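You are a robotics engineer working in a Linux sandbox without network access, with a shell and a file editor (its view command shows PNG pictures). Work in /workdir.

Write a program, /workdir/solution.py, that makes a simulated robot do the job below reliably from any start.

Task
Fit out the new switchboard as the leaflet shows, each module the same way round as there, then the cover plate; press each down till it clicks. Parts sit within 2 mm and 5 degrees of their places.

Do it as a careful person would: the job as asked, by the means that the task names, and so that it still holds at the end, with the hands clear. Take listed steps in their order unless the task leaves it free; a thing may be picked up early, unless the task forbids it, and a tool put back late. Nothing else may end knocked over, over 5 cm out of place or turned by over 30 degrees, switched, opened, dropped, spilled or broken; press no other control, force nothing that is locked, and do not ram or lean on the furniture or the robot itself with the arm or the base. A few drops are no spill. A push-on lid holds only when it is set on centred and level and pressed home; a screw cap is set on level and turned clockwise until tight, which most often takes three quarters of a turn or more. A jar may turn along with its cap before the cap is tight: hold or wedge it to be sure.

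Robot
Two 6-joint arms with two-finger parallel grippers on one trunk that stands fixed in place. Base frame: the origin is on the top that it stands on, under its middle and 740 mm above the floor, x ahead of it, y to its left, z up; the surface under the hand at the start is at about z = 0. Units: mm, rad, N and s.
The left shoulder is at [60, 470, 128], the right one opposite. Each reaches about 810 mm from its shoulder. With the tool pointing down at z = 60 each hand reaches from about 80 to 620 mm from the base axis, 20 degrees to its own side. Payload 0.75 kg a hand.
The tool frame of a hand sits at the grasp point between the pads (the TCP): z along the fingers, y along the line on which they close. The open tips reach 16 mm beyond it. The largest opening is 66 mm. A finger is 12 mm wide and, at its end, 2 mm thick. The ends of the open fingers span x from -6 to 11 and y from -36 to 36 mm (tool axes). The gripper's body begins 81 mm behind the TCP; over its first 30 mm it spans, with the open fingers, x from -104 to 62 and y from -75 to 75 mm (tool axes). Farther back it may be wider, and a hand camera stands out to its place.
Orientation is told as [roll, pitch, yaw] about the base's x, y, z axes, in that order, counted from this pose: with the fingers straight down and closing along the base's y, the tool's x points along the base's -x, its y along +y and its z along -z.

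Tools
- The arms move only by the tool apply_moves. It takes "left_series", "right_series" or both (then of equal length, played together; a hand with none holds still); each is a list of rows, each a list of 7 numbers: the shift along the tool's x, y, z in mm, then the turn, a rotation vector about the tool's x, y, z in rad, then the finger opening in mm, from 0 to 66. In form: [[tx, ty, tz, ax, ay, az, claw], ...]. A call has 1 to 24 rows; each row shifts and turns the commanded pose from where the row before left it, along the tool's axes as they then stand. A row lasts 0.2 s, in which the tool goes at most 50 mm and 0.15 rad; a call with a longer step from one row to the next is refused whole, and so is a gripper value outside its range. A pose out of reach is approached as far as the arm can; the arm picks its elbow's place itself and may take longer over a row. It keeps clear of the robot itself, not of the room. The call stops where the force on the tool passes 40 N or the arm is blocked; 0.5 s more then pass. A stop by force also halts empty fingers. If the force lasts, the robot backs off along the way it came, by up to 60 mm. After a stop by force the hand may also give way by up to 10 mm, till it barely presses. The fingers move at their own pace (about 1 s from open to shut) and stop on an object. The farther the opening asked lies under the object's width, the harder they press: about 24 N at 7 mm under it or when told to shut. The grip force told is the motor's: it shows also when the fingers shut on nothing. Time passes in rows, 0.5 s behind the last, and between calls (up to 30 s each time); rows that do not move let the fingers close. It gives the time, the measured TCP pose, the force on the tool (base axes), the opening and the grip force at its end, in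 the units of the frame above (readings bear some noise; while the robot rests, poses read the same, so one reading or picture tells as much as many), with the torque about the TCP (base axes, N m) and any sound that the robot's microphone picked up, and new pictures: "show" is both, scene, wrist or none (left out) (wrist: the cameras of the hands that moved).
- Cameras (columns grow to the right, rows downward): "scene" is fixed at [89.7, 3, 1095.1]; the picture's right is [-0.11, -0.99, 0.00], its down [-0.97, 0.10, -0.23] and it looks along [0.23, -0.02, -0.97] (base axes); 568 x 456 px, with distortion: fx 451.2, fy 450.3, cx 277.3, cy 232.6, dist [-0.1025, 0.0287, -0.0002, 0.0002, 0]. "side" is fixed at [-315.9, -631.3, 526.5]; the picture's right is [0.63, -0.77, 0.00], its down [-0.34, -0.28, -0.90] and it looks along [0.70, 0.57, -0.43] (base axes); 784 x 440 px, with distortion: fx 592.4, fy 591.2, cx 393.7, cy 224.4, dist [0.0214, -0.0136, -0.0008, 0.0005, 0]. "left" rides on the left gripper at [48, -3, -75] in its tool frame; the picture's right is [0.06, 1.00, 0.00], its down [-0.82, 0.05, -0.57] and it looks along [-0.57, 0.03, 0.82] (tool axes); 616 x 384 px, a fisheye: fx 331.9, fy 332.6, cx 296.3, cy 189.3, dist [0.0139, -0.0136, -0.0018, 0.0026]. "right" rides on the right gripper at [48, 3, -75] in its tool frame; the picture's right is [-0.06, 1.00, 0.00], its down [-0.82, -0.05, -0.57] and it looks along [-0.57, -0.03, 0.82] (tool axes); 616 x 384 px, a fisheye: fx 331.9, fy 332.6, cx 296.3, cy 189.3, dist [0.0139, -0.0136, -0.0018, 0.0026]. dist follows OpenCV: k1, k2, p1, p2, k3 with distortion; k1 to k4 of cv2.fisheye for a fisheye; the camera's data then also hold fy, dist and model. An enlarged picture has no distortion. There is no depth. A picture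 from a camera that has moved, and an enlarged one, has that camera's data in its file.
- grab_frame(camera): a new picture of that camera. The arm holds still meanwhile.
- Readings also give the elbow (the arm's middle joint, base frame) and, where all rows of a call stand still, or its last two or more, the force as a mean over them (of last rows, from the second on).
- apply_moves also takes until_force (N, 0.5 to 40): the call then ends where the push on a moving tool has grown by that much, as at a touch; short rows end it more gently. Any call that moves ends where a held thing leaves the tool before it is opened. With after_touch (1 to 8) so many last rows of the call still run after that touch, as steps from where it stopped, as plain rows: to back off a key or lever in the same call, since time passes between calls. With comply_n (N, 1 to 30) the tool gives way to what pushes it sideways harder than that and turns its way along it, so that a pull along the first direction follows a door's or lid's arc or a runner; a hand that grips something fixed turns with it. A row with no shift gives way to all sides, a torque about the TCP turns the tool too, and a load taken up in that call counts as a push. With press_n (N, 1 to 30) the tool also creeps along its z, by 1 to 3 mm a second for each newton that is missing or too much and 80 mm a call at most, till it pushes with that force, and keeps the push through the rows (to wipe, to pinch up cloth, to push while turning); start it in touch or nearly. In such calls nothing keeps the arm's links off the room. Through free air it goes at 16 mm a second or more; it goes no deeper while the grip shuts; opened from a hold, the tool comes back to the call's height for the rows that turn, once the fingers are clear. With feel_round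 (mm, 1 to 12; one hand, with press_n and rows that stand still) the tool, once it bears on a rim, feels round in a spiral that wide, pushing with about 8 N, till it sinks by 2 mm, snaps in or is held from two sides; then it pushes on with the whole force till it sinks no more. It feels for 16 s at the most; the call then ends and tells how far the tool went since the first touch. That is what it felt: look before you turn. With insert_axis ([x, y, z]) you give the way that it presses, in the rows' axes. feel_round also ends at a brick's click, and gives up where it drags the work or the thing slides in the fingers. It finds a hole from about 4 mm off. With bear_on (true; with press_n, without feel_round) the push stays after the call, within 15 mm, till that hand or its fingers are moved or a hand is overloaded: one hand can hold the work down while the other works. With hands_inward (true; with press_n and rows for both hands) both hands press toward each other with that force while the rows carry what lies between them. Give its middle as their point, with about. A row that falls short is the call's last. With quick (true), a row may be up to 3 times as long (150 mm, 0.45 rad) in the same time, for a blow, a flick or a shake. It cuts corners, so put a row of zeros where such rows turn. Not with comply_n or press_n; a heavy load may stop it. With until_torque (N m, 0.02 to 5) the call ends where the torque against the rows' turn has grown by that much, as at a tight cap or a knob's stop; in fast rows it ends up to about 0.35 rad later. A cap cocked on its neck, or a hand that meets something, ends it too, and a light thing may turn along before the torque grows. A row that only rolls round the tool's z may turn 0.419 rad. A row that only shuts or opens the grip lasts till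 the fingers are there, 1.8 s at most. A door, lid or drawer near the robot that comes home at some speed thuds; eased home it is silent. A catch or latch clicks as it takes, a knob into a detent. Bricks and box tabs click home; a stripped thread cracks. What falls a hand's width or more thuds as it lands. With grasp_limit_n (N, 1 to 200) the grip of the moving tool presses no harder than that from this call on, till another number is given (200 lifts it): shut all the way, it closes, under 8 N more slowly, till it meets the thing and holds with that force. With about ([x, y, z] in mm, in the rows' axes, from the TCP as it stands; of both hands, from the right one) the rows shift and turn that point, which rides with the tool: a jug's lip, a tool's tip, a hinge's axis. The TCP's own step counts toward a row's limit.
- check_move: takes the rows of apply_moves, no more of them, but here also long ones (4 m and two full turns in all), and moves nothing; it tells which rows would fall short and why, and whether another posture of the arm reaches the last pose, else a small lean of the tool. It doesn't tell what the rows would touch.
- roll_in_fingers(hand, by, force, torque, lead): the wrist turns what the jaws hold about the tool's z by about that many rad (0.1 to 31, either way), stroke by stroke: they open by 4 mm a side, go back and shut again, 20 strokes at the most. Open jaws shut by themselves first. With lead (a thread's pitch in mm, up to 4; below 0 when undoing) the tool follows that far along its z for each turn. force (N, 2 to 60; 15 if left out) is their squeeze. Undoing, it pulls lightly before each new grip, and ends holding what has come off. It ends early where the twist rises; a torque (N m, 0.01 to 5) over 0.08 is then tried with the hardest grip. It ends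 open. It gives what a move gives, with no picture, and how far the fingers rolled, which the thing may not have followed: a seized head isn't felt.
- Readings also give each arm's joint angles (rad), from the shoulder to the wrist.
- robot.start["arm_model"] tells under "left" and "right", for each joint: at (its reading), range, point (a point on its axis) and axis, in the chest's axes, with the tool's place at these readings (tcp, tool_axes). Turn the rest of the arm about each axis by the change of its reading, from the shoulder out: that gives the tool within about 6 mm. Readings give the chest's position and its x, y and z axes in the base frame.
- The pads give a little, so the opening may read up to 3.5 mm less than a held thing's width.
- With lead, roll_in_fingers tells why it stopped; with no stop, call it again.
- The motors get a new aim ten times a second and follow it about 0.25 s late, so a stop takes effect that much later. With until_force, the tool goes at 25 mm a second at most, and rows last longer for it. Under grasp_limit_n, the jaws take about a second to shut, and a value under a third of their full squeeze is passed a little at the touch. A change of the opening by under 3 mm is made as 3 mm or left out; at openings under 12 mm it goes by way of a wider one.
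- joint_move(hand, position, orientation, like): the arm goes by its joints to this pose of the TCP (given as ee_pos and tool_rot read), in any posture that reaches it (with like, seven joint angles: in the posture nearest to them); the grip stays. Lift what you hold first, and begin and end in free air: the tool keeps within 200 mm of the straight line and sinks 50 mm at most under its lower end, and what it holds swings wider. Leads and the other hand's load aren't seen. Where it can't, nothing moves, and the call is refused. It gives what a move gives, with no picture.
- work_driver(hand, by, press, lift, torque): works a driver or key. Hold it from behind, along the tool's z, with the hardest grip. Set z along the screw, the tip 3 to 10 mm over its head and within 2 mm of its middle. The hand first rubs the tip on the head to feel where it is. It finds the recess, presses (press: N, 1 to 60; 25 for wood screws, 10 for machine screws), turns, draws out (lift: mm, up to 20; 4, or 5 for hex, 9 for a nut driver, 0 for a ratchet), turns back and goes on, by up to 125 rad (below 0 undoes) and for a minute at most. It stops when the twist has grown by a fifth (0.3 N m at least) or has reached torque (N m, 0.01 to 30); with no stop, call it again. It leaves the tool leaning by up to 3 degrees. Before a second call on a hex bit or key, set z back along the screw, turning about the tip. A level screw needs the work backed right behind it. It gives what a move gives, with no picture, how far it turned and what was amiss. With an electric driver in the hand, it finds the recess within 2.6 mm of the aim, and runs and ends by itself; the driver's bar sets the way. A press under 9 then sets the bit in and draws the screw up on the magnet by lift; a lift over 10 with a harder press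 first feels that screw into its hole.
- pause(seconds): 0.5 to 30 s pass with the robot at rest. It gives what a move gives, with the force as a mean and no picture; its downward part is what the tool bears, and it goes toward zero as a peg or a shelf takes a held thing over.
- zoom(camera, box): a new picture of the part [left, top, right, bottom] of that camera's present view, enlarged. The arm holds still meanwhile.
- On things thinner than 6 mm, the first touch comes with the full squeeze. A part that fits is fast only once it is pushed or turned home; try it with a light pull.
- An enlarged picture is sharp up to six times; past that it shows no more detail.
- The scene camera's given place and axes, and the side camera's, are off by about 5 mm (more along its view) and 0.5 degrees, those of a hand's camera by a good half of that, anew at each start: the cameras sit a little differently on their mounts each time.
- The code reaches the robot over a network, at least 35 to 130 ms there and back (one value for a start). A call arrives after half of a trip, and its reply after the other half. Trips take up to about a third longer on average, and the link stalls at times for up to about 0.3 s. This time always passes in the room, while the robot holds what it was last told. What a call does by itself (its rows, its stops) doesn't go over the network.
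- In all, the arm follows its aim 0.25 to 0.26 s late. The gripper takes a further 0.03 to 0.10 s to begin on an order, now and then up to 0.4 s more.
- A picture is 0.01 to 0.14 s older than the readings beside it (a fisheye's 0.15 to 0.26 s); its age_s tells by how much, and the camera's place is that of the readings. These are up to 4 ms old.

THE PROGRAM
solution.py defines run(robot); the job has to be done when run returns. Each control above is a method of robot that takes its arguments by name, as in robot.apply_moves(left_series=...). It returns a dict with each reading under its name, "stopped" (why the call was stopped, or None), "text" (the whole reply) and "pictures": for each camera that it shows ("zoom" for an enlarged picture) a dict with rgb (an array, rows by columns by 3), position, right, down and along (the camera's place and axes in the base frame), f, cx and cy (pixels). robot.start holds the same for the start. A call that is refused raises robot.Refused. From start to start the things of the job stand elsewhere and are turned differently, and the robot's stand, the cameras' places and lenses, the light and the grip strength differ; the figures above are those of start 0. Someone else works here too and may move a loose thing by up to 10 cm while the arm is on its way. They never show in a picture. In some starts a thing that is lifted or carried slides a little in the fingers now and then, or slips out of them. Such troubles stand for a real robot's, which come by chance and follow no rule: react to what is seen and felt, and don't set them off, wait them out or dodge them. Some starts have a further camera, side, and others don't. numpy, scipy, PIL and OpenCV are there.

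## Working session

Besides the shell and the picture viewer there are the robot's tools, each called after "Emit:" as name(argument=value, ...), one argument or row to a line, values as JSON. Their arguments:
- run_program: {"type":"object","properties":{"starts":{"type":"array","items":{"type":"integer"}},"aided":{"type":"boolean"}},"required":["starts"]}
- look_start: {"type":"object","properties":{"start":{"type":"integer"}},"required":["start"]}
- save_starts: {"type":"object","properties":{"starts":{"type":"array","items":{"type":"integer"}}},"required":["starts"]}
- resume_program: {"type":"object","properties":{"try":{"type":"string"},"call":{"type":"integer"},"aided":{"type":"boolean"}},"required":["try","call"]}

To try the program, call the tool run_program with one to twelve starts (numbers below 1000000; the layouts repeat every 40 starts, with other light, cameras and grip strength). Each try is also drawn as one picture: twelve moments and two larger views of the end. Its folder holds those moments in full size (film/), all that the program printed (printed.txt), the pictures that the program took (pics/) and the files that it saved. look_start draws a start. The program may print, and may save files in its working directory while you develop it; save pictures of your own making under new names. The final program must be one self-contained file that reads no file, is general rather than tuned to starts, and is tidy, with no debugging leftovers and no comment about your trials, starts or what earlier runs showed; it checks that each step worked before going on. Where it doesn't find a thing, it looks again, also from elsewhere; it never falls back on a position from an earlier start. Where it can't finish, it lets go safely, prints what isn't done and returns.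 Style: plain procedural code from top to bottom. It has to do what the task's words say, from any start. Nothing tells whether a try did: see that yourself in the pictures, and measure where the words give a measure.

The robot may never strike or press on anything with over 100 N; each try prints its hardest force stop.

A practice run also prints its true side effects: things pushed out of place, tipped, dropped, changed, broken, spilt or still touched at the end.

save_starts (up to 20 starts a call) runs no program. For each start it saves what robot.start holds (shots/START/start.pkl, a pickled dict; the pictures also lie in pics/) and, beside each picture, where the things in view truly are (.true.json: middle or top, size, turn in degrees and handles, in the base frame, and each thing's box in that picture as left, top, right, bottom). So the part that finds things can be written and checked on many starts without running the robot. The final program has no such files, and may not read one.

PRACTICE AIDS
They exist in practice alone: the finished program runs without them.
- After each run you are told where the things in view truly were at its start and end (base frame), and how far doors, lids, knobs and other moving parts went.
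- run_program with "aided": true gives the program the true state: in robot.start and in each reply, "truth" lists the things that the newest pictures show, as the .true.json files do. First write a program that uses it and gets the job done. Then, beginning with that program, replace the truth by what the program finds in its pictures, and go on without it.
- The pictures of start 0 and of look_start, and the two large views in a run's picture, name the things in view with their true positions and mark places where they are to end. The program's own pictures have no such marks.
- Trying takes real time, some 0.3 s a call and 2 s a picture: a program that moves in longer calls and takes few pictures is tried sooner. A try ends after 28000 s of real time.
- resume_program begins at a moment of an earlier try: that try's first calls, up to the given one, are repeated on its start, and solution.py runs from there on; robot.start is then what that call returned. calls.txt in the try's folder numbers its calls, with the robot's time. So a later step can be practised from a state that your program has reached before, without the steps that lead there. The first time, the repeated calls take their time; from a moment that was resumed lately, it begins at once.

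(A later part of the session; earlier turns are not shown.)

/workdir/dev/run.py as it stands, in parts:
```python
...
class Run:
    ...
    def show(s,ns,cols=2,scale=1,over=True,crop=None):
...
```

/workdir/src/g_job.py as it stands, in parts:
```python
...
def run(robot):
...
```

View /workdir/runs/019_start18/film.png

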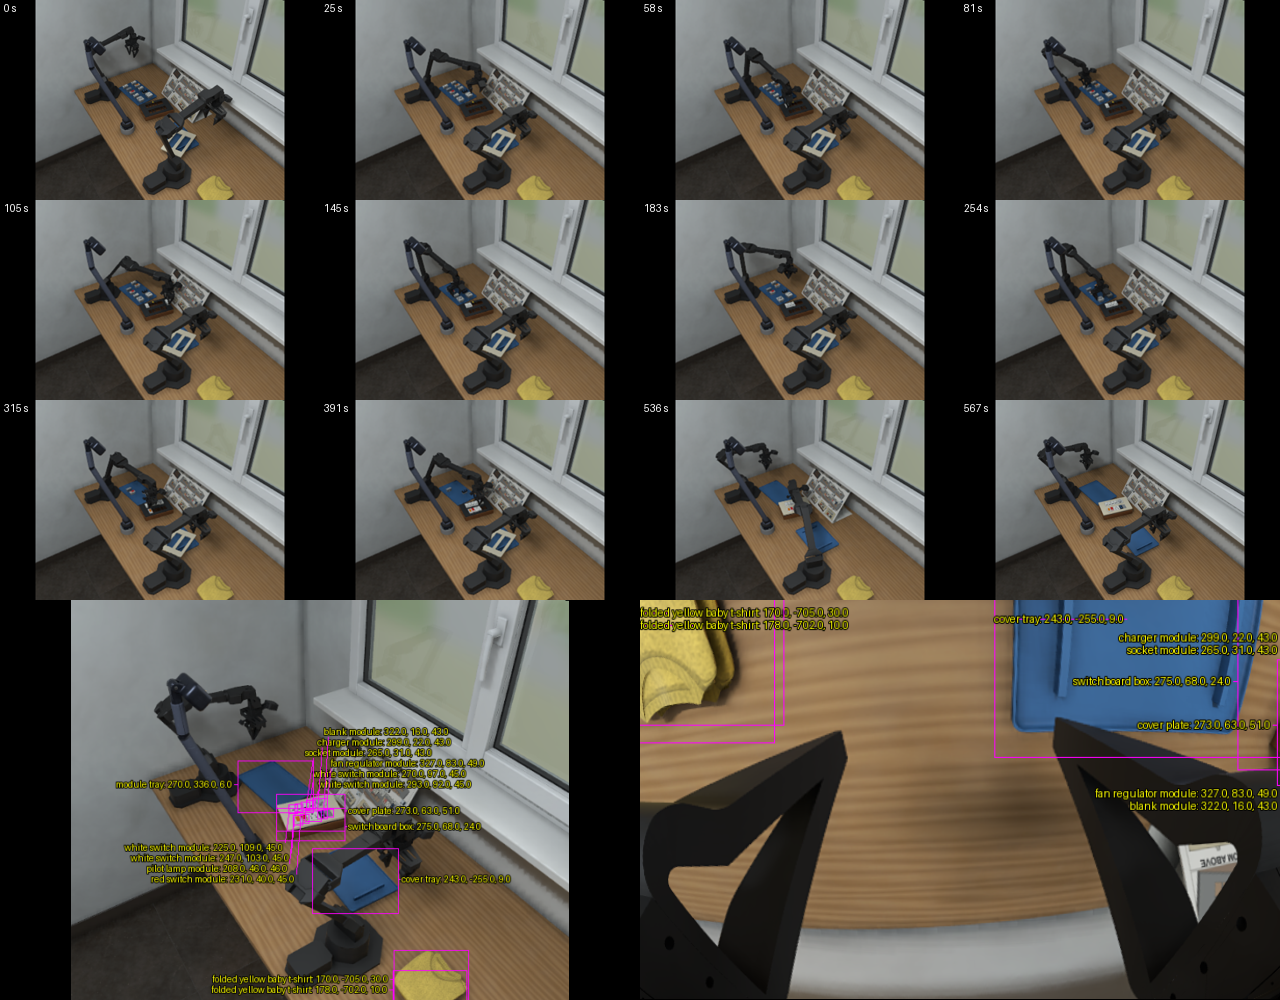

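```bash
cd /workdir && awk '{n=substr($1,2)+0; if (n>=451 && n<=477) print}' runs/019_start18/trace.txt | cut -c1-150 | awk 'NR<=8 || /observe|grasp|#472/' | head -40; cat > /tmp/a.py <<'E'
exec(open('/workdir/dev/run.py').read()); R=Run('019_start18'); print([n for n in R.V if 440<n<500]); R.show([468,472,477,480],2,1)
E
python3 -W ignore /tmp/a.py
```

```text
#456    find in 456 cover 1.00/m1.00/c1.00/352 [ 213.  -302.4   14.7   -3.9    1.9   25.8] | 0.90/m0.90/c1.00/309 [ 208.5 -304.6   14.8   -3.9    1.8 
#459    find in 459 cover 1.00/m1.00/c1.00/293 [ 213.7 -302.4   15.1   -4.1    1.9   25.7] | 0.83/m0.83/c1.00/234 [ 208.8 -304.8   15.3   -4.1    1.9 
#462    fit cover 0.98/m0.84/221 [ 213.7 -301.9   15.2   -4.1    1.9   25.7]
#465    fit cover 0.98/m0.81/214 [ 213.5 -301.9   14.8   -4.1    1.9   25.7]
#468    fit cover 0.97/m0.79/208 [ 213.6 -301.9   14.9   -4.     1.9   25.7]
#470 grasp right cover True gap 20.4 lean -7 held [ 1.2 -0.   1.3  0.2 -7.5  0. ]
#472    fit cover 0.24/m0.16/42 [ 210.4 -304.   107.8   -3.6    2.1   26.7]
#472    fit cover 0.24/m0.16/42 [ 210.4 -304.   107.8   -3.6    2.1   26.7]
#472    fit cover 0.26/m0.17/45 [ 210.7 -303.8  105.2   -3.8    1.8   26.7]
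#472    fit cover 0.27/m0.18/46 [ 210.6 -303.8  102.2   -3.6    2.7   26.6]
#472    fit cover 0.29/m0.20/51 [ 210.8 -303.7  100.7   -3.7    2.5   26.7]
#472    fit cover 0.20/m0.13/33 [ 212.9 -302.8  109.9   -4.   -12.6   26.6]
#472    fit cover 0.25/m0.16/43 [ 211.1 -303.6  107.4   -3.6    0.1   26.7]
#472    fit cover 0.11/m0.07/19 [ 209.5 -303.6  111.6   -3.8   15.7   25.2]
#472    fit cover 0.23/m0.15/40 [ 213.3 -302.5  104.7   -3.9  -12.6   26.6]
#472    fit cover 0.27/m0.17/45 [ 208.7 -304.8  105.1   -3.8    0.    26.7]
#472    fit cover 0.15/m0.10/25 [ 209.1 -303.9  106.5   -3.9   14.9   25.7]
#472    fit cover 0.26/m0.17/45 [ 211.4 -303.4  101.    -4.   -13.6   26.6]
#472    fit cover 0.26/m0.17/45 [ 209.  -304.6  102.1   -4.     1.2   26.7]
#472    fit cover 0.16/m0.10/27 [ 208.8 -304.1  103.5   -3.9   13.4   26. ]
#472    fit cover 0.25/m0.17/43 [ 211.5 -303.3   97.3   -3.9  -12.9   26.6]
#472    fit cover 0.27/m0.18/47 [ 209.3 -304.4   98.3   -3.7    0.8   26.6]
#472    fit cover 0.17/m0.12/30 [ 207.6 -305.1  101.3   -3.8   10.5   26.4]
#472    fit cover 0.21/m0.14/35 [ 210.2 -304.1  108.2   -4.   -12.    26.6]
#472    fit cover 0.25/m0.16/42 [ 209.4 -304.5  107.7   -3.7    1.2   26.7]
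#472    fit cover 0.14/m0.09/23 [ 208.8 -304.1  109.1   -4.1   15.9   25.6]
#472    fit cover 0.24/m0.16/40 [ 212.1 -303.1  104.1   -3.8  -10.8   26.6]
#472    fit cover 0.24/m0.16/41 [ 209.7 -304.3  104.4   -3.9    1.5   26.7]
#472    fit cover 0.15/m0.10/26 [ 208.  -304.4  104.3   -4.2   13.5   25.7]
#472    fit cover 0.27/m0.18/46 [ 211.  -303.7  100.8   -4.   -12.    26.6]
#472    fit cover 0.29/m0.19/50 [ 210.9 -303.7  100.6   -3.7    2.5   26.7]
#472    fit cover 0.18/m0.12/31 [ 210.2 -303.8  102.1   -3.6    8.3   26.4]
#472    fit cover 0.27/m0.18/47 [ 211.1 -303.5   97.2   -4.1  -11.    26.6]
#472    fit cover 0.26/m0.18/46 [ 208.3 -305.    97.4   -3.8    1.6   26.6]
#472    fit cover 0.14/m0.10/25 [ 207.9 -305.5   98.3   -3.8   10.6   25.4]
#472    fit cover 0.24/m0.16/41 [ 209.9 -304.3  109.1   -3.8   -8.2   26.6]
#472    fit cover 0.26/m0.16/43 [ 209.7 -304.3  106.9   -3.6    2.9   26.7]
#472    fit cover 0.15/m0.10/26 [ 208.9 -304.   106.5   -3.9   15.1   25.6]
#472    fit cover 0.23/m0.15/39 [ 212.2 -303.   104.5   -3.8   -6.4   26.6]
#472    fit cover 0.28/m0.18/47 [ 209.  -304.7  103.8   -4.1    3.7   26.7]
[450, 456, 459, 462, 465, 468, 472, 477, 480, 483, 486, 489, 492, 495, 498]
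```

View /workdir/v/a.png

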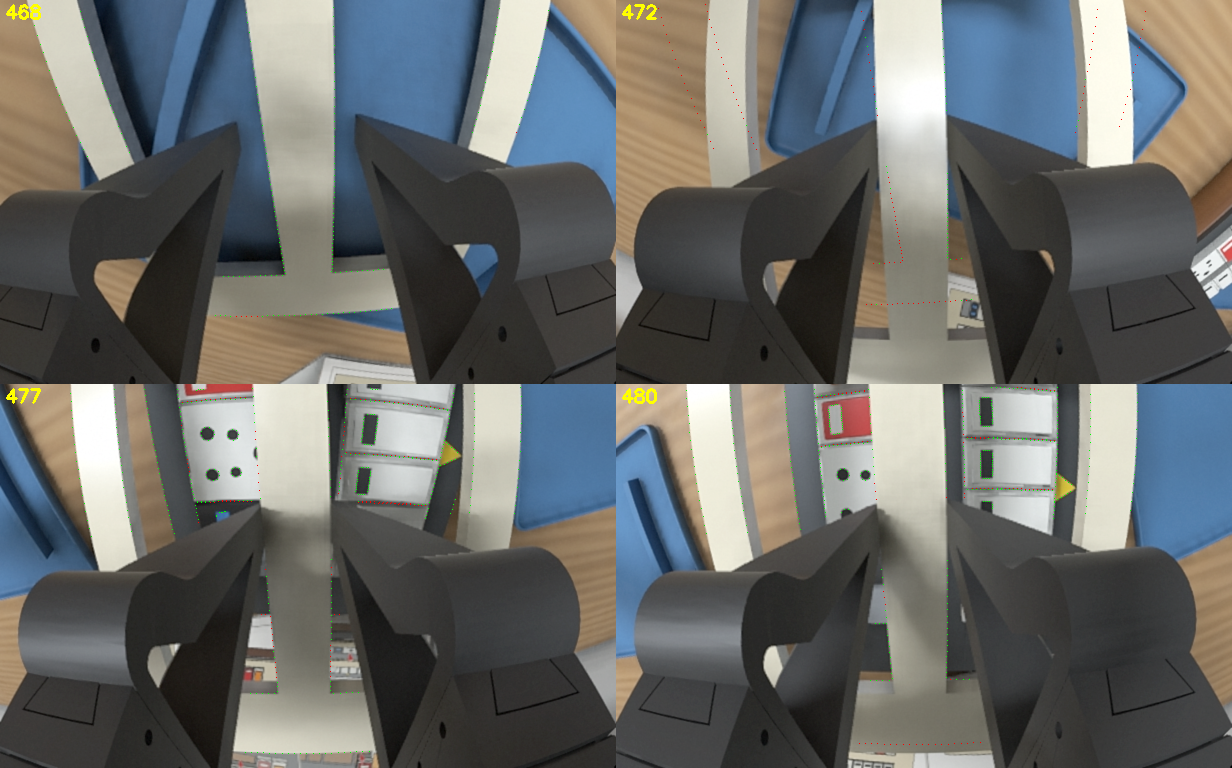

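```bash
cd /workdir && for s in 1 12 13; do echo == $s; awk '/STEP 9/{f=1} f' runs/019_start$s/trace.txt | grep -v "   fi" | grep -v hold_over | cut -c1-150; grep -B4 "left the tool" runs/019_start$s/replies.txt | sed -E 's/ q=\[[^]]*\]//' | cut -c1-200;  done
```

```text
== 1
#565 fit_module STEP 9 left True
#602 grasp right cover True gap 19.9 lean 7 held [-0.1 -0.   2.1  0.1  7.6  0.2]
#609 observe False held None at None
#609 line_up right False F=0.0
#610 lay_cover right False F=-4.2
#636 grasp right cover True gap 19.9 lean 0 held [-0.4 -0.   0.9  0.2  0.2 -0.2]
#643 observe True held [-0.4  0.   0.6  0.4  0.3 -0.6] at [ 0.5  1.  54.2  0.4 -0.2 -0. ]
#646 observe True held [-0.3  0.1  0.6  0.3  0.3 -0.6] at [-1.4 -2.9 31.  -0.4  0.3 -0.1]
#649 observe True held [-0.3  0.   0.5  0.4  0.3 -0.6] at [ 0.9  0.9 25.5  0.4 -0.4 -0.1]
#652 observe True held [-0.3  0.1  0.5  0.3  0.3 -0.6] at [-1.5 -0.5 23.  -0.1  0.2 -0.1]
#655 observe True held [-0.3  0.   0.5  0.3  0.3 -0.5] at [-0.2 -0.6 18.7 -0.1  0.2  0.1]
#655 line_up right True F=1.9
#663 feed_in True
#665 lay_cover right True F=0.3
#669 cover_height right 1.993150773148217 F=-4.8
#676 press_on right True F=1.1
#680 cover_height right 1.049132851643217 F=-3.8
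#680 seat_cover right True F=-3.8
#680 fit_cover COVER right True
#603 t=640.0 w=0.0+1.7 pause 
#604 t=None w=0.0+1.5 grab_frame right
#605 t=641.9 w=0.1+2.7 apply_moves right rows=6 claw=0 p=[269.2, -215.1, 132.6] rot=[0.098, 0.126, 2.85] F=[-3.6, -6.0, -3.2] gap=19.9 grip=33.2
#606 t=643.4 w=0.0+2.0 apply_moves right rows=5 claw=0 p=[273.0, -211.9, 124.5] rot=[0.028, 0.119, -2.895] F=[5.8, 7.1, -1.3] gap=19.9 grip=33.1
#607 t=645.6 w=0.0+2.7 apply_moves right rows=5 claw=0 p=[293.0, -35.4, 118.1] rot=[0.023, 0.124, -2.887] F=[-3.2, -3.1, -1.9] gap=0.0 grip=25.5 | stopped in row 5 (right hand): the held thing left th
== 12
#480 fit_module STEP 9 left True
#496 grasp right cover True gap 19.9 lean -15 held [  0.1   0.    4.   -0.  -14.8  -0.1]
#503 observe False held None at None
#503 line_up right False F=-1.4
#504 lay_cover right False F=-5.2
#518 grasp right cover True gap 19.9 lean -15 held [  0.3  -0.    3.8   0.  -14.9   0.1]
#523 observe True held [ -0.    0.    3.1  -0.1 -14.6   0.1] at [ 2.3  2.8 61.1  0.2 -1.1  0.5]
#526 observe True held [ -0.1  -0.    3.2  -0.1 -14.6   0.1] at [ 0.3 -1.4 31.1 -0.2 -0.2 -0.2]
#529 observe True held [ -0.1   0.    3.2  -0.1 -14.6   0.1] at [-0.2 -0.9 19.8 -0.   0.2 -0.1]
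#529 line_up right True F=2.7
#532 feed_in True
#534 lay_cover right True F=0.8
#538 cover_height right 2.0789585039570557 F=-5.7
#546 press_on right True F=3.3
#550 cover_height right 1.0536081046139438 F=-2.5
#550 seat_cover right True F=-2.5
#550 fit_cover COVER right True
#497 t=590.4 w=0.0+1.4 pause 
#498 t=None w=0.0+2.0 grab_frame right
#499 t=592.1 w=0.1+2.4 apply_moves right rows=4 claw=0 p=[275.7, -213.9, 125.2] rot=[0.056, -0.189, 2.7] F=[-6.0, -5.1, -2.7] gap=19.9 grip=33.1
#500 t=594.1 w=0.0+3.9 apply_moves right rows=7 claw=0 p=[275.8, -215.1, 126.9] rot=[-0.023, -0.231, 1.871] F=[7.4, 5.6, -0.5] gap=19.9 grip=32.9
#501 t=596.9 w=0.0+3.5 apply_moves right rows=7 claw=0 p=[199.7, 23.8, 115.2] rot=[-0.033, -0.236, 1.862] F=[-0.6, -2.8, -0.9] gap=0.0 grip=25.9 | stopped in row 7 (right hand): the held thing left th
== 13
#506 fit_module STEP 9 left True
#522 grasp right cover True gap 19.9 lean 0 held [  0.9   0.    2.7   0.3   0.1 179.9]
#527 lay_cover right False F=1.2
#550 grasp right cover True gap 19.9 lean 0 held [  -0.6   -0.     0.1   -0.2   -0.  -179.9]
#557 observe True held [  -0.4   -0.     5.6   -0.    -0.1 -179.9] at [ 2.6 -0.3 44.6 -0.3 -0.6  0.1]
#560 observe True held [  -0.5   -0.1    5.6   -0.    -0.  -179.9] at [-0.3  1.5 32.5  0.5  0.  -0.4]
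#563 observe True held [  -0.5   -0.     5.6   -0.    -0.1 -179.9] at [ 0.2 -0.2 18.7  0.1  0.2 -0.1]
#563 line_up right True F=2.3
#566 feed_in True
#568 lay_cover right True F=-1.5
#572 cover_height right 2.347915654755245 F=-5.0
#579 press_on right True F=3.3
#583 cover_height right 1.3739364261979037 F=-3.8
#583 seat_cover right True F=-3.8
#583 fit_cover COVER right True
#521 t=566.2 w=0.0+1.6 apply_moves right rows=1 claw=0 p=[442.4, -392.5, 34.8] rot=[-0.187, 0.014, -1.304] F=[-1.6, 1.1, 2.9] gap=19.9 grip=27.9
#522 t=567.6 w=0.0+2.3 apply_moves right rows=4 claw=0 p=[442.2, -392.9, 120.1] rot=[-0.204, 0.014, -1.303] F=[1.0, 0.4, -7.5] gap=19.9 grip=28.6
#523 t=568.7 w=0.0+1.5 pause 
#524 t=None w=0.0+1.6 grab_frame right
#525 t=570.8 w=0.0+2.8 apply_moves right rows=6 claw=0 p=[329.0, -272.0, 130.0] rot=[-0.192, 0.004, -1.295] F=[1.8, 0.5, 0.7] gap=0.0 grip=21.7 | heard: thud | stopped in row 5 (right hand): the held 
```

```bash
cd /workdir && for a in "1 604" "12 498" "13 524"; do set -- $a; grep "^#$2 " runs/019_start$1/trace.txt | sort -k4,4r | head -2 | cut -c1-150; done; cat > /tmp/a.py <<'E'
exec(open('/workdir/dev/run.py').read()); ims=[]
for s,ns in ((1,[604,609]),(12,[498,503]),(13,[524,533])):
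    R=Run(f'/workdir/runs/019_start{s}'); ns=[min(R.V,key=lambda m:abs(m-n)) for n in ns]; R.show(ns,2,1); ims.append(cv2.imread('/workdir/v/a.png'))
cv2.imwrite('/workdir/v/a.png',np.vstack(ims))
E
python3 -W ignore /tmp/a.py
```

```text
#604    fit cover 0.88/m0.62/162 [ 428.2 -416.   106.9    4.8   -1.6  160.9]
#604    fit cover 0.88/m0.62/162 [ 428.2 -416.   106.9    4.8   -1.6  160.9]
#498    fit cover 0.99/m0.69/182 [ 255.4 -341.1  105.3    2.3    2.1  153.2]
#498    fit cover 0.99/m0.69/182 [ 255.4 -341.1  105.3    2.3    2.1  153.2]
#524    fit cover 0.88/m0.56/147 [ 443.  -394.5  104.1   10.6    0.3  104.7]
#524    fit cover 0.88/m0.56/147 [ 443.  -394.5  104.1   10.6    0.3  104.7]
```

View /workdir/v/a.png

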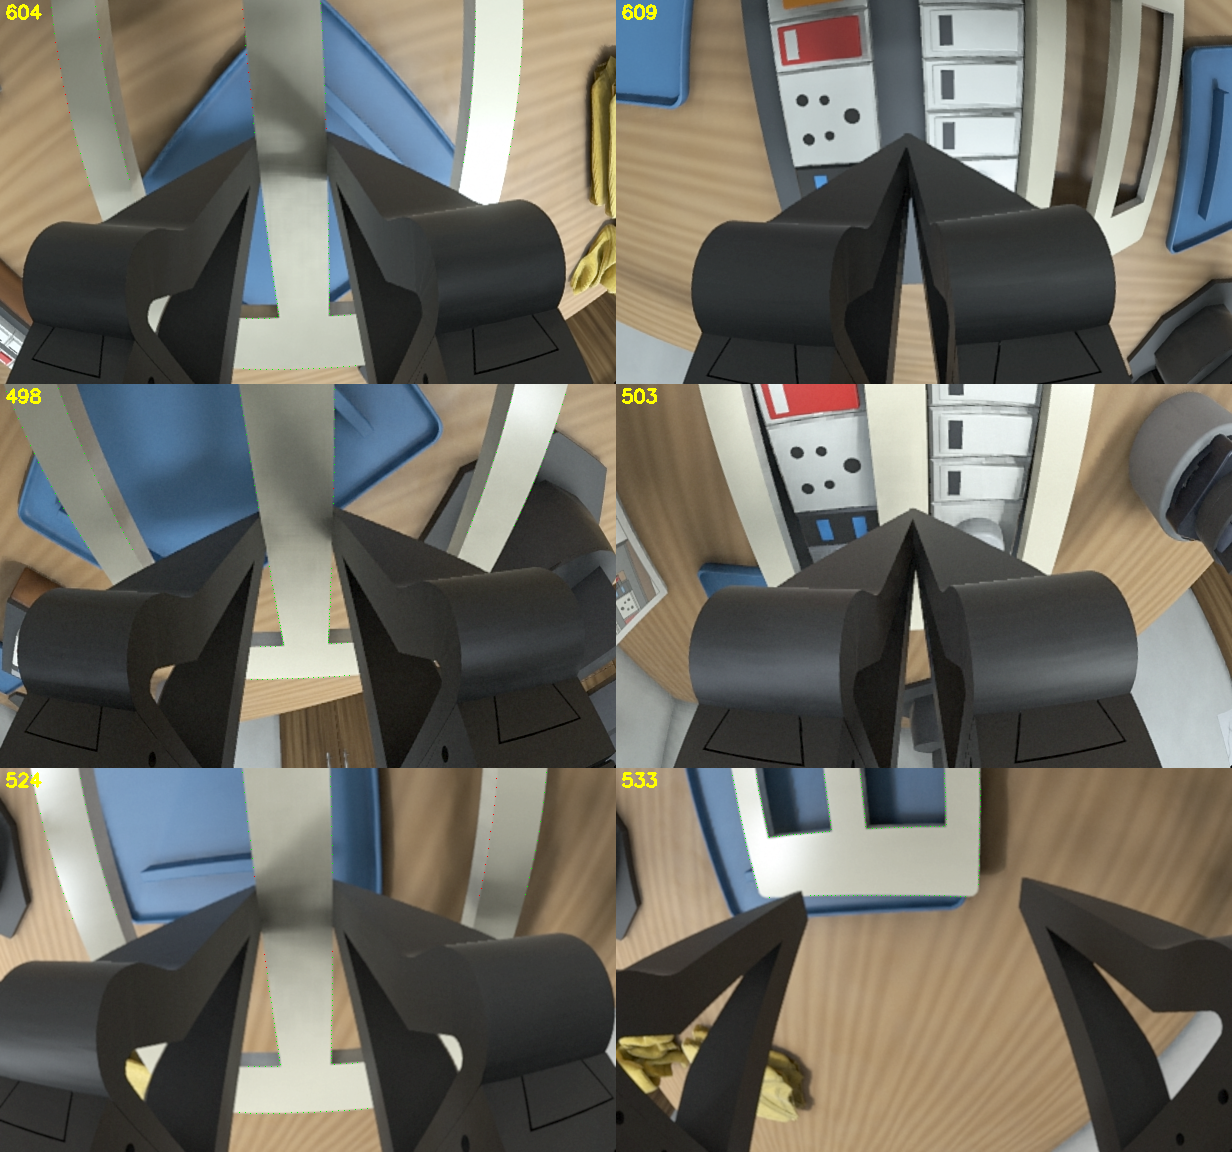

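```bash
cd /workdir && awk '/STEP 8/{f=1} f' runs/019_start37/trace.txt | grep -v "   fi" | cut -c1-150 | awk '{n=substr($1,2)+0; if (n<=530) print}'
```

```text
#354 fit_module STEP 8 left True
#354 plan lengthwise to left 6.7 [-95. -45.]
#358 confirm_module left [245.6 399.5  21.5   0.   -0.8 -98.3] F=2.6
#358 plan lengthwise to left 6.5 [-95. -45.]
#367 grasp left blank True gap 42.9 lean -15 held [  -0.3   -0.     0.1    0.1  -14.8 -179.7]
#368 hold_over 34.0 -> [-1.2 -3.6 30.5 -1.1 -0.1  0.4] F=-0.5
#370 observe False held [  -0.1    0.     1.2    0.1  -15.8 -180. ] at [-97.2 -47.1  47.4  -1.   -1.1   0.6]
#370 line_up left False F=-1.8
#377 seek_box left True F=2.7
#378 hold_over 34.0 -> [ 0.3 -1.6 36.4  0.2 -0.2  0. ] F=4.0
#380 observe False held [  -0.2    0.     1.2    0.1  -16.  -180. ] at [-94.5 -46.7  54.    0.2  -0.3   0.1]
#380 line_up left False F=3.7
#388 seek_box left True F=2.8
#389 hold_over 34.0 -> [ 1.1 -0.9 40.6  1.1  0.1 -0.2] F=2.1
#391 observe False held [  0.4   0.    5.3   0.1 -15.6 179.9] at [-94.5 -45.9  54.3   1.1   0.5  -0.1]
#391 line_up left False F=1.2
#397 seek_box left True F=1.9
#397 set_on_ledge left False F=1.9
#405 put_back left None F=-4.8
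#405 plan lengthwise to left 6.4 [-95. -45.]
#408 confirm_module left [246.7 400.   21.1  -0.1   0.6 -98.4] F=2.9
#408 plan crosswise to left 8.8 [-95. -45.]
#422 grasp left blank True gap 22.0 lean 0 held [ 0.   0.1 -4.4 -0.4 -0.  90.2]
#423 hold_over 34.0 -> [-3.4 -1.9 27.8 -0.9 -0.   0.1] F=-2.6
#425 observe True held [ 0.   0.4 -4.7 -0.2 -0.1 90.2] at [-98.8 -47.   46.9  -1.2  -0.3  -0.2]
#426 hold_over 15.0 -> [-1.5  1.5 17.9  0.   0.4  0.2] F=2.8
#428 observe True held [ 0.   0.4 -4.6 -0.2 -0.2 90.3] at [-96.4 -43.9  35.4   0.4   0.3   0.1]
#429 hold_over 5.0 -> [-0.2  0.4  6.6  0.2  0.1  0.1] F=3.1
#431 observe True held [ 0.1  0.4 -4.6 -0.4  0.  90.2] at [-95.  -44.6  23.7   0.4   0.1   0.2]
#431 line_up left True F=3.0
#432 hold_over -3.0 -> [ 0.6  0.9  0.4  0.5  0.1 -0.4] F=8.0
#434 set_on_ledge left True F=1.1
#434 plan direct 0.8 None
#438 confirm_module left [ 302.5  106.2   63.9   -0.5    3.3 -178.1] F=-3.6
#438 plan direct 0.8 None
#446 grasp left blank True gap 42.9 lean 15 held [ -0.2  -0.   -0.5   0.2  17.2 179.7]
#447 hold_over 50.0 -> [-2.7  2.1 52.7  0.4  0.7 -0.3] F=-0.2
#449 observe True held [ -0.2  -0.3   0.3   0.3  17.5 179.8] at [ 56.7 -29.3  52.3   0.4   0.4  -0.1]
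#450 hold_over 29.0 -> [-0.5 -0.8 31.2  0.3  0.3  0.1] F=3.2
#452 observe True held [ -0.1  -0.3   0.3   0.2  17.5 179.9] at [ 58.  -34.2  30.5   0.1   0.1  -0. ]
#452 line_up left True F=3.8
#453 hold_over 24.5 -> [-1.   0.4 26.2  0.1  0.2  0.1] F=3.3
#454 hold_over 20.2 -> [ 0.6 -0.2 19.3  0.1 -0.2  0.2] F=3.7
#455 hold_over 15.8 -> [ 0.6 -0.2 16.7 -0.1 -0.3  0.1] F=4.7
#456 hold_over 13.2 -> [-1.2 -0.1 12.4 -0.3 -0.2 -0.1] F=2.7
#456 feed_in True
#457 hold_over 2.0 -> [-0.1  1.   4.8  0.4  0.1  0.1] F=7.4
#459 insert_module left True F=1.3
#465 press_on left True F=6.0
#468 seat_height left 4.491728262144754 F=-5.9
#478 press_on left False F=4.3
#481 seat_height left 0.2481772146390142 F=-6.5
#490 press_on left False F=7.9
#493 seat_height left 4.79630242226019 F=-5.1
#493 seat_module left False F=-5.1
#493 plan direct 0.8 None
#503 confirm_module left [ 149.4   93.4   59.9   -0.4    2.5 -177.5] F=-1.8
#503 plan direct 0.8 None
#520 grasp left blank True gap 43.2 lean 15 held [  0.9  -0.   -0.5   0.1  17.9 179.9]
#521 hold_over 50.0 -> [-1.6 -0.3 55.8  0.   1.   0.8] F=-9.3
#523 observe False held [  1.5   0.2   5.8   0.1  18.4 178.5] at [ 56.5 -33.1  49.5   0.1   1.2   2.3]
#523 line_up left False F=-8.9
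```

```bash
cd /workdir && sed -n 457,493p runs/019_start37/replies.txt | grep apply | sed -E 's/ w=[^ ]* apply_moves left//; s/ q=\[([^,]*),[^]]*\]/ q1=\1/' | cut -c1-170; grep -E "^#(468|481|493|370) " runs/019_start37/trace.txt | cut -c1-170; cat > /tmp/a.py <<'E'
exec(open('/workdir/dev/run.py').read()); R=Run('019_start37'); R.show([370,468,481,493],2,1)
E
python3 -W ignore /tmp/a.py
```

```text
#457 t=550.4 rows=3 claw=0 p=[154.7, 92.0, 69.1] rot=[0.014, 0.313, 0.042] F=[0.6, -0.8, 7.4] gap=42.9 grip=22.1 q1=1.18
#458 t=551.3 rows=1 claw=0 p=[154.7, 92.0, 68.7] rot=[0.014, 0.313, 0.042] F=[0.0, -1.1, 1.5] gap=42.9 grip=21.8 q1=1.18
#459 t=552.3 rows=1 claw=54 p=[154.7, 92.0, 68.7] rot=[0.014, 0.313, 0.042] F=[0.6, 0.0, 1.3] gap=53.9 grip=0.0 q1=1.18
#460 t=553.5 rows=3 claw=54 p=[144.5, 93.9, 93.5] rot=[0.024, 0.269, 0.047] F=[0.1, 0.0, -6.8] gap=53.9 grip=0.1 q1=1.222
#461 t=554.9 rows=1 claw=0 p=[145.1, 94.1, 94.2] rot=[0.024, 0.263, 0.047] F=[1.6, -2.2, -5.0] gap=0.0 grip=17.5 q1=1.223
#462 t=556.2 rows=3 claw=0 p=[146.5, 91.3, 90.4] rot=[0.009, 0.269, 0.037] F=[0.3, -0.2, 3.4] gap=0.0 grip=17.0 q1=1.218
#463 t=557.6 rows=4 claw=0 p=[147.3, 90.5, 76.7] rot=[0.003, 0.27, 0.037] F=[0.9, -2.5, 7.1] gap=0.0 grip=17.1 q1=1.215
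#464 t=558.5 rows=1 claw=0 p=[147.2, 90.2, 75.9] rot=[0.001, 0.272, 0.037] F=[-0.7, 0.1, 11.5] gap=0.0 grip=17.3 q1=1.215 | heard: snap
#465 t=559.3 rows=1 claw=0 p=[147.2, 90.2, 75.8] rot=[0.0, 0.274, 0.037] F=[1.4, -3.1, 6.0] gap=0.0 grip=17.2 q1=1.213
#466 t=560.3 rows=2 claw=0 p=[146.7, 91.5, 100.7] rot=[0.012, 0.279, 0.038] F=[-0.1, 0.0, -5.6] gap=0.0 grip=17.1 q1=1.213
#469 t=562.4 rows=1 claw=0 p=[146.4, 91.0, 102.6] rot=[0.012, 0.267, 0.047] F=[4.2, -9.4, -1.1] gap=0.0 grip=17.7 q1=1.218
#470 t=563.3 rows=1 claw=0 p=[146.5, 91.3, 102.6] rot=[0.012, 0.264, 0.047] F=[3.4, -9.8, -0.5] gap=0.0 grip=17.6 q1=1.22
#471 t=564.7 rows=4 claw=0 p=[145.3, 91.0, 90.9] rot=[0.005, 0.26, 0.038] F=[0.6, -1.8, 4.0] gap=0.0 grip=17.4 q1=1.223
#472 t=565.9 rows=3 claw=0 p=[144.9, 91.8, 78.3] rot=[0.005, 0.26, 0.037] F=[1.2, -1.4, 4.2] gap=0.0 grip=17.6 q1=1.223
#473 t=566.8 rows=1 claw=0 p=[145.2, 91.3, 75.9] rot=[0.005, 0.26, 0.037] F=[2.5, -3.1, 10.1] gap=0.0 grip=17.0 q1=1.223
#474 t=567.6 rows=1 claw=0 p=[145.2, 91.2, 75.6] rot=[0.004, 0.262, 0.037] F=[-0.4, 2.8, 13.2] gap=0.0 grip=17.5 q1=1.222
#475 t=568.4 rows=1 claw=0 p=[145.2, 91.2, 75.6] rot=[0.004, 0.262, 0.037] F=[0.8, 3.6, 19.2] gap=0.0 grip=17.0 q1=1.222
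#476 t=569.2 rows=1 claw=0 p=[145.2, 91.2, 75.5] rot=[0.0, 0.264, 0.038] F=[0.8, 5.6, 27.8] gap=0.0 grip=16.8 q1=1.222
#477 t=570.1 rows=1 claw=0 p=[145.1, 91.2, 75.5] rot=[-0.002, 0.265, 0.038] F=[1.3, 8.5, 33.9] gap=0.0 grip=16.9 q1=1.22
#478 t=571.1 rows=2 claw=0 p=[145.3, 91.2, 75.7] rot=[-0.002, 0.269, 0.042] F=[1.0, -0.7, 4.3] gap=0.0 grip=17.3 q1=1.218
#479 t=572.1 rows=2 claw=0 p=[144.3, 93.9, 100.9] rot=[0.015, 0.272, 0.047] F=[0.0, -0.9, -5.3] gap=0.0 grip=17.4 q1=1.218
#482 t=574.3 rows=1 claw=0 p=[145.6, 92.5, 99.6] rot=[0.014, 0.267, 0.042] F=[-3.2, 8.7, -1.0] gap=0.0 grip=17.6 q1=1.22
#483 t=575.1 rows=1 claw=0 p=[145.6, 92.2, 99.5] rot=[0.012, 0.266, 0.04] F=[-3.2, 8.4, 0.4] gap=0.0 grip=17.7 q1=1.22
#484 t=576.4 rows=3 claw=0 p=[145.4, 89.8, 86.0] rot=[0.011, 0.269, 0.042] F=[0.3, -1.7, 4.2] gap=0.0 grip=16.9 q1=1.222
#485 t=577.6 rows=3 claw=0 p=[146.2, 89.5, 75.8] rot=[0.009, 0.271, 0.045] F=[0.8, -0.4, 9.8] gap=0.0 grip=17.1 q1=1.218
#486 t=578.5 rows=1 claw=0 p=[146.3, 89.6, 75.5] rot=[0.005, 0.274, 0.047] F=[1.2, 0.1, 17.0] gap=0.0 grip=17.8 q1=1.216
#487 t=579.3 rows=1 claw=0 p=[146.2, 89.6, 75.5] rot=[0.002, 0.274, 0.047] F=[0.8, 3.6, 22.4] gap=0.0 grip=17.5 q1=1.215
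#488 t=580.1 rows=1 claw=0 p=[146.2, 89.6, 75.4] rot=[-0.001, 0.276, 0.047] F=[0.6, 6.0, 28.7] gap=0.0 grip=17.3 q1=1.215
#489 t=580.9 rows=1 claw=0 p=[146.2, 89.6, 75.3] rot=[-0.005, 0.276, 0.047] F=[0.2, 8.6, 34.6] gap=0.0 grip=17.2 q1=1.213
#490 t=582.0 rows=2 claw=0 p=[146.3, 89.6, 75.6] rot=[-0.007, 0.276, 0.047] F=[2.6, -5.5, 7.9] gap=0.0 grip=17.4 q1=1.213
#491 t=583.0 rows=2 claw=0 p=[146.3, 91.9, 100.0] rot=[0.01, 0.279, 0.056] F=[-0.5, 0.3, -5.4] gap=0.0 grip=17.4 q1=1.211
#370    fit blank 0.98/m1.00/99 [ 304.6  109.1   94.7   -1.4   -1.2 -177. ]
#370    fit blank 0.98/m1.00/99 [ 304.6  109.1   94.7   -1.4   -1.2 -177. ]
#370    fit blank 0.98/m1.00/99 [ 304.6  109.1   94.7   -1.4   -1.2 -177. ]
#370    fit blank 0.32/m1.00/35 [ 304.5  109.2   90.9   -1.1   -0.8 -176.8]
#370    fit blank 0.33/m1.00/36 [ 304.1  109.2   86.9   -1.3    0.1 -177.1]
#370    fit box9 1.00/m0.17/81 [ 210.4   57.4   46.9   -0.1   -0.2 -177.6]
#370 observe False held [  -0.1    0.     1.2    0.1  -15.8 -180. ] at [-97.2 -47.1  47.4  -1.   -1.1   0.6]
#370 line_up left False F=-1.8
#468    fit box10 0.86/m0.35/194 [ 209.3   58.1   47.4   -0.2    0.2 -177.8]
#468    fit blank 0.84/m1.00/32 [ 149.3   88.9   47.3   -0.1    0.6 -177.5]
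#468    fit blank 0.84/m1.00/32 [ 149.4   88.9   47.5    0.     0.8 -177.5]
#468    fit blank 0.97/m1.00/58 [ 149.6   89.4   51.8    0.3    4.4 -177.4]
#468    fit blank 0.87/m1.00/51 [ 149.3   88.8   55.8   -0.2    4.5 -177.4]
#468 seat_height left 4.491728262144754 F=-5.9
#481    fit box10 0.87/m0.44/210 [ 209.6   58.1   47.2   -0.3    0.1 -177.7]
#481    fit blank 0.86/m1.00/24 [ 149.7   88.7   47.    -0.1    0.5 -177.5]
#481    fit blank 0.90/m1.00/26 [ 149.7   88.8   47.4    0.1    1.  -177.5]
#481    fit blank 0.53/m1.00/22 [ 149.7   89.    53.7   -0.     0.4 -177.2]
#481    fit blank 0.56/m1.00/23 [ 149.4   89.1   57.     0.1   -1.2 -177.5]
#481 seat_height left 0.2481772146390142 F=-6.5
#493    fit box10 0.87/m0.37/201 [ 209.6   58.    47.1   -0.3    0.1 -177.7]
#493    fit blank 0.83/m1.00/30 [ 149.6   88.6   47.    -0.1    0.6 -177.6]
#493    fit blank 0.84/m1.00/31 [ 149.7   88.6   47.2    0.1    1.  -177.7]
#493    fit blank 0.95/m1.00/56 [ 149.8   89.2   51.9    0.3    4.4 -177.4]
#493    fit blank 0.79/m1.00/46 [ 149.4   88.6   56.5   -0.2    4.6 -177.5]
#493 seat_height left 4.79630242226019 F=-5.1
#493 seat_module left False F=-5.1
#493 plan direct 0.8 None
```

View /workdir/v/a.png

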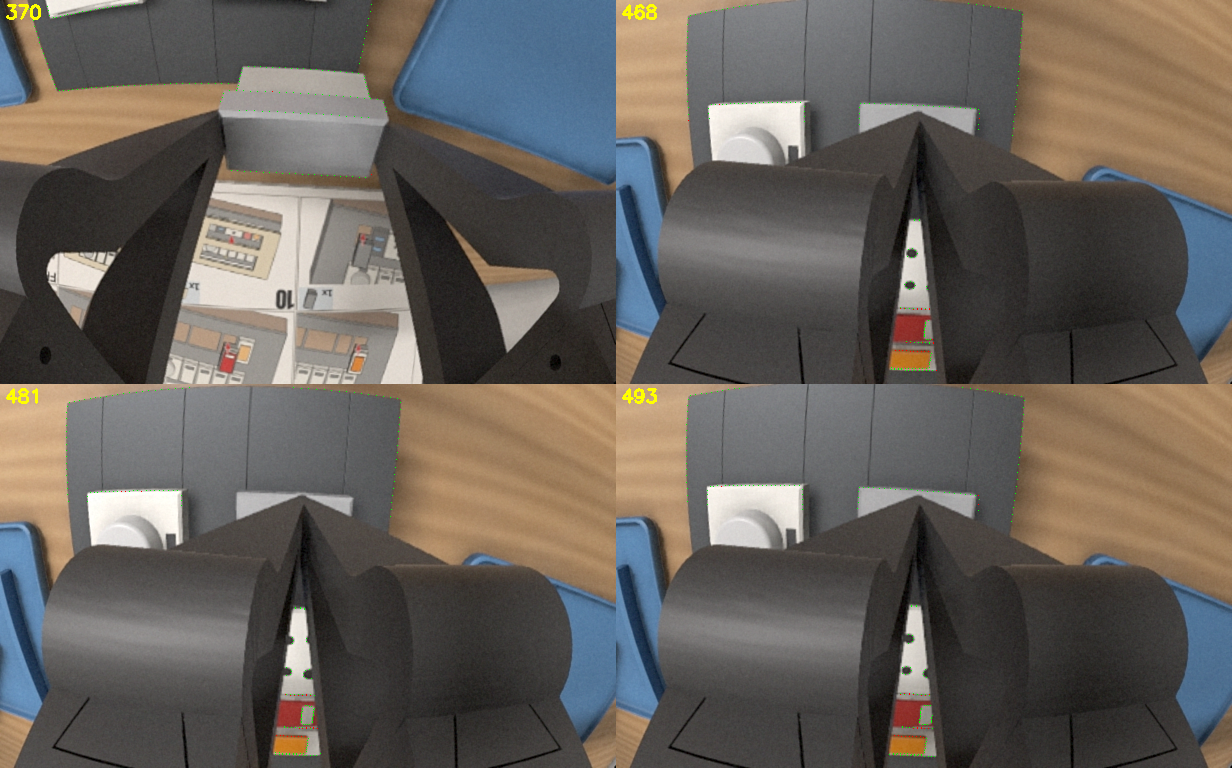

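```bash
cd /workdir && grep -v "   fi" runs/019_start5/trace.txt | awk '{n=substr($1,2)+0; if (n>=150 && n<=262) print}' | cut -c1-150 | grep -v "hold_over"; grep -h seat_height runs/019_*/trace.txt | awk '{printf "%.1f ", $4}'
```

```text
#150 grasp left white True gap 42.9 lean 15 held [   0.1   -0.    -3.     0.5   14.9 -179.7]
#154 observe True held [   0.3    0.    -2.8    0.6   14.4 -179.9] at [12.4 32.  49.6  0.2 -1.5  0.3]
#157 observe True held [   0.3    0.    -2.7    0.6   14.3 -179.9] at [11.5 31.9 31.6 -0.1 -0.3 -0.1]
#157 line_up left True F=2.3
#161 feed_in True
#164 insert_module left True F=0.7
#171 press_on left True F=4.4
#174 seat_height left 4.732698531510252 F=-3.5
#192 press_on left False F=0.5
#195 seat_height left 5.120659132243702 F=-5.0
#211 press_on left False F=6.3
#214 seat_height left 4.081225383148642 F=-3.9
#214 seat_module left False F=-3.9
#214 plan direct 1.5 None
#219 confirm_module left [353.2 -23.4  51.9   0.4   0.2   6.6] F=-1.6
#219 plan direct 1.5 None
#233 grasp left white True gap 42.9 lean -22 held [  0.4  -0.    2.6   0.3 -22.   -0.9]
#236 observe True held [  0.6  -0.1   2.6  -0.  -21.9  -0.2] at [10.3 30.8 54.6  0.4 -0.1 -0.9]
#239 observe True held [  0.6  -0.1   2.6  -0.1 -21.8  -0.1] at [11.  32.8 28.2  0.1  0.  -0.2]
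#239 line_up left True F=0.1
#246 feed_in True
#249 insert_module left True F=2.5
#257 press_on left True F=-2.7
#260 seat_height left 0.17227276367895428 F=-2.2
#260 seat_module left True F=-2.2
#260 fit_module STEP 3 left True
#260 plan direct 1.9 None
3.9 0.6 0.3 0.5 0.3 0.3 0.2 0.2 -0.0 -0.1 0.6 0.3 0.4 0.2 0.4 0.4 0.7 0.3 0.5 0.4 0.5 0.4 0.6 0.8 0.8 0.6 1.7 0.5 0.7 0.9 0.3 0.4 0.4 0.4 0.6 0.4 0.4 0.1 0.4 0.1 -0.0 0.6 0.0 0.3 0.5 0.5 0.4 0.5 0.4 -0.0 0.3 0.5 0.1 0.3 0.4 0.6 0.7 0.6 0.6 0.6 0.0 0.8 -0.7 0.0 0.4 0.2 0.4 0.1 0.3 0.3 0.3 0.2 0.0 0.6 0.5 0.6 0.4 0.5 0.3 0.3 0.2 0.8 0.4 0.3 0.3 0.2 0.7 0.2 0.1 0.2 0.4 4.5 0.2 4.8 0.0 4.3 -0.5 -0.1 4.2 -0.7 -0.2 0.1 0.4 0.0 4.5 0.2 -0.6 -0.2 0.1 0.2 -0.7 0.3 0.4 0.3 4.7 5.1 4.1 0.2 0.4 0.1 0.5 0.5 0.8 -1.0 0.5 0.5 0.6 0.4 1.5 1.3 1.3 0.4 -0.1 0.3 0.1 0.1 0.2 
```

```bash
cd /workdir && awk '/STEP 8/{f=1} f' runs/019_start25/trace.txt | grep -v "   fit" | cut -c1-170 | awk '{n=substr($1,2)+0; if (n<=470) print}'
```

```text
#376 fit_module STEP 8 left True
#376    find in 23 blank 0.88/m1.00/c1.00/137 [238.5 388.9  21.6   0.    0.2 -88.3] | 0.64/m1.00/c1.00/65 [243.5 232.1  20.6   0.9   0.1 -88.1]
#376    find in 26 blank 0.79/m1.00/c1.00/114 [239.2 388.9  21.2  -0.2   1.5 -86.9] | 0.55/m1.00/c1.00/70 [244.5 389.7  18.6  -0.1   0.7 -86. ]
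#376 plan direct 1.7 None
#381    find in 381 blank 0.99/m1.00/c1.00/125 [239.  388.9  21.1   0.5   0.2 -88.4] | 0.66/m1.00/c1.00/84 [243.8 389.2  20.7  -0.1   0.3 -88.1]
#381 confirm_module left [239.  388.9  21.1   0.5   0.2 -88.4] F=0.0
#381 plan direct 1.7 None
#395 grasp left blank False gap 43.3 lean -7 held None
#395 plan direct 1.7 None
#398    find in 398 blank 0.42/m1.00/c1.00/62 [ 231.6  414.2   16.8   -0.8   -0.3 -101.5] | 0.39/m1.00/c1.00/56 [ 223.9  404.4   22.3   -1.3   -0.3 -101.4]
#398 confirm_module left None F=3.4
#398    find in 23 blank 0.88/m1.00/c1.00/137 [238.5 388.9  21.6   0.    0.2 -88.3] | 0.64/m1.00/c1.00/65 [243.5 232.1  20.6   0.9   0.1 -88.1]
#398    find in 26 blank 0.79/m1.00/c1.00/114 [239.2 388.9  21.1  -0.2   1.5 -86.9] | 0.55/m1.00/c1.00/71 [244.5 389.7  18.7  -0.1   0.7 -86. ]
#398 plan direct 1.7 None
#401    find in 401 blank 0.49/m1.00/c1.00/71 [233.6 410.7  24.8   0.   -0.3 -99.3] | 0.44/m1.00/c1.00/62 [ 224.   404.2   22.6   -1.3    0.5 -101.3]
#401 confirm_module left None F=2.7
#409    find in 406 blank 0.48/m1.00/c1.00/44 [ 237.5  413.9   21.8   -0.6    0.2 -101.2] | 0.44/m1.00/c1.00/35 [ 229.5  415.9   21.3    0.2   -0.3 -104.3]
#409    find in 409 blank 0.40/m1.00/c1.00/62 [226.5 416.4  20.4   0.4  -0.2 -97.3] | 0.40/m1.00/c1.00/61 [230.9 415.9  21.1   0.7   0.1 -97.4]
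#415    find in 412 blank 0.47/m1.00/c1.00/67 [ 230.2  415.4   21.2    0.3    1.  -102.2] | 0.49/m1.00/c0.94/64 [ 500.6  231.2   20.9    0.1   -0.8 -103.7]
#415    find in 415 blank 0.51/m1.00/c1.00/64 [ 230.2  416.8   21.3   -0.3    0.2 -102.2] | 0.41/m1.00/c1.00/40 [ 224.1  416.6   20.8    0.4   -0.  -108.5]
#421    find in 418 blank 0.59/m1.00/c1.00/93 [ 228.9  412.1   20.9    0.3    0.1 -107.4] | 0.48/m1.00/c1.00/76 [226.8 406.7  20.3  -0.   -0.8 -97. ]
#421    find in 421 blank 0.66/m1.00/c1.00/97 [ 226.9  413.4   21.     1.6    0.1 -103.3] | 0.64/m1.00/c1.00/84 [ 473.9  148.9   23.8    0.     0.6 -109.9]
#421 plan crosswise to left 8.0 [-95. -45.]
#424    find in 424 blank 0.32/m1.00/c1.00/30 [ 225.6  414.    24.     0.5    0.2 -102.1] | 0.28/m1.00/c1.00/26 [ 221.8  414.8   23.6    0.2    0.3 -102.1]
#424 confirm_module left None F=0.0
#430    find in 427 blank 0.00/m1.00/c0.00/0 [239.5  83.6  21.    0.    0.  -78.3] | 0.00/m1.00/c0.00/0 [191.9  71.   21.    0.    0.  -78.3]
#430    find in 430 blank 0.59/m1.00/c0.90/91 [440.6  86.5  21.9  -0.1  -1.6 -17.6] | 0.49/m1.00/c1.00/73 [469.8 183.3  21.3  -0.2  -0.7 -92.3]
#430 plan direct 1.0 None
#434    find in 434 blank 0.40/m1.00/c0.74/50 [453.9  68.1  23.3   0.2  -0.4   1.7] | 0.37/m1.00/c0.69/52 [454.9  76.3  20.   -0.4  -1.6  -0.3]
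#434 confirm_module left None F=-3.5
#441    find in 438 blank 0.00/m1.00/c0.00/0 [253.1  26.   21.    0.    0.  -78.3] | 0.00/m1.00/c0.00/0 [258.7  27.4  21.    0.    0.  -78.3]
#441    find in 441 blank 0.79/m1.00/c0.96/122 [468.2 -34.7  22.4   0.1   0.4 -17.3] | 0.53/m1.00/c0.95/33 [424.4  -1.6  21.8  -0.    0.2  -3.6]
#441 plan direct 4.5 None
#445    find in 445 blank 0.45/m1.00/c1.00/40 [ 537.5   -3.7   22.7    0.2    0.7 -106.2] | 0.57/m1.00/c0.84/55 [453.  -35.8  18.4   0.    0.8  -5.7]
#445 confirm_module left None F=-0.8
#445 plan direct 1.2 None
#448    find in 448 blank 0.38/m1.00/c0.88/47 [455.2  78.7  18.9   0.2  -0.5  -9.2] | 0.41/m1.00/c0.80/51 [454.5  68.2  18.1   0.7   0.4  -8.6]
#448 confirm_module left None F=0.4
#457    find in 454 blank 0.83/m1.00/c0.87/110 [ 485.5 -138.2   22.6   -0.6    3.3  -79.3] | 0.72/m1.00/c0.96/102 [488.2 -95.3  20.3  -0.3   3.1 -75. ]
#457    find in 457 blank 0.30/m1.00/c1.00/44 [ 509.2 -197.9   21.4   -0.4   -0.4  -91.6] | 0.26/m1.00/c1.00/39 [ 494.7 -196.3   20.    -0.    -0.1  -92.4]
#457 plan direct 2.0 None
#460    find in 460 blank 0.59/m1.00/c0.99/90 [ 516.9 -180.1   17.9   -0.5   -1.5    1.9] | 0.48/m1.00/c1.00/73 [ 517.3 -195.1   18.3   -0.5   -1.5    1.8]
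#463    find in 463 blank 0.69/m1.00/c0.89/87 [ 469.7 -127.9   28.8   -0.1   -2.9    2.2] | 0.31/m1.00/c1.00/48 [ 556.3 -181.3   22.6   -0.    -0.2  -97.6]
#467    find in 467 blank 0.58/m1.00/c1.00/64 [493.  -87.1  21.3   0.1  -0.3   2.1] | 0.55/m1.00/c1.00/58 [493.  -94.   20.7   0.3   0.2   2.2]
#467 confirm_module right None F=-0.4
#467 plan direct 5.1 None
```

```bash
cd /workdir && awk '{n=substr($1,2)+0; if (n>=381 && n<=395) print}' runs/019_start25/trace.txt | cut -c1-150;  sed -n 380,397p runs/019_start25/replies.txt | grep apply | sed -E 's/ w=[^ ]* apply_moves left//' | cut -c1-210; cat > /tmp/a.py <<'E'
exec(open('/workdir/dev/run.py').read()); R=Run('019_start25'); ns=[n for n in R.V if 380<n<400]; print(ns); R.show(ns[:6],2,1)
E
python3 -W ignore /tmp/a.py
```

```text
#381    find in 381 blank 0.99/m1.00/c1.00/125 [239.  388.9  21.1   0.5   0.2 -88.4] | 0.66/m1.00/c1.00/84 [243.8 389.2  20.7  -0.1   0.3 -88.1]
#381 confirm_module left [239.  388.9  21.1   0.5   0.2 -88.4] F=0.0
#381 plan direct 1.7 None
#384    fit blank 0.97/m1.00/123 [239.5 388.5  22.    0.1   0.3 -88.3]
#387    fit blank 0.99/m1.00/125 [239.4 388.4  22.3   0.1   0.3 -88.3]
#390    fit blank 0.98/m1.00/126 [239.4 388.6  22.2  -0.3   0.4 -88. ]
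#393    fit blank 0.98/m1.00/126 [239.6 388.2  22.1  -0.3   0.3 -88.1]
#395 grasp left blank False gap 43.3 lean -7 held None
#395 plan direct 1.7 None
#382 t=425.4 rows=5 claw=60 p=[229.0, 392.9, 59.4] rot=[0.033, -0.155, 1.639] F=[0.3, -1.3, 4.0] gap=60.3 grip=0.0 q=[0.545, -0.314, 0.0, 2.508, -0.122, 1.068, 2.251]
#385 t=427.5 rows=1 claw=60 p=[230.2, 392.5, 61.2] rot=[0.035, -0.145, 1.637] F=[-0.4, 0.7, -6.1] gap=60.3 grip=0.0 q=[0.534, -0.318, 0.0, 2.505, -0.113, 1.068, 2.234]
#388 t=430.5 rows=6 claw=60 p=[232.1, 391.3, 38.9] rot=[0.033, -0.152, 1.641] F=[1.1, -0.5, 4.2] gap=60.3 grip=0.0 q=[0.539, -0.244, 0.0, 2.532, -0.126, 0.972, 2.26]
#391 t=432.5 rows=1 claw=60 p=[231.7, 391.5, 36.5] rot=[0.035, -0.152, 1.639] F=[-0.4, -0.5, 4.4] gap=60.3 grip=0.1 q=[0.539, -0.239, 0.0, 2.539, -0.127, 0.962, 2.26]
#394 t=435.5 rows=1 claw=0 p=[231.2, 391.9, 35.5] rot=[0.037, -0.155, 1.639] F=[3.2, -2.2, 4.0] gap=42.9 grip=28.5 q=[0.539, -0.236, 0.0, 2.541, -0.127, 0.96, 2.26]
#395 t=436.9 rows=4 claw=0 p=[230.3, 390.4, 126.5] rot=[0.036, -0.147, 1.637] F=[1.1, 0.3, -4.8] gap=43.3 grip=0.5 q=[0.543, -0.436, 0.0, 2.351, -0.101, 1.342, 2.211]
#396 t=438.2 rows=1 claw=60 p=[231.3, 381.4, 121.3] rot=[0.04, -0.136, 1.625] F=[1.6, 0.3, 2.5] gap=60.3 grip=0.0 q=[0.567, -0.412, 0.0, 2.351, -0.089, 1.316, 2.222]
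[381, 384, 387, 390, 393, 398]
```

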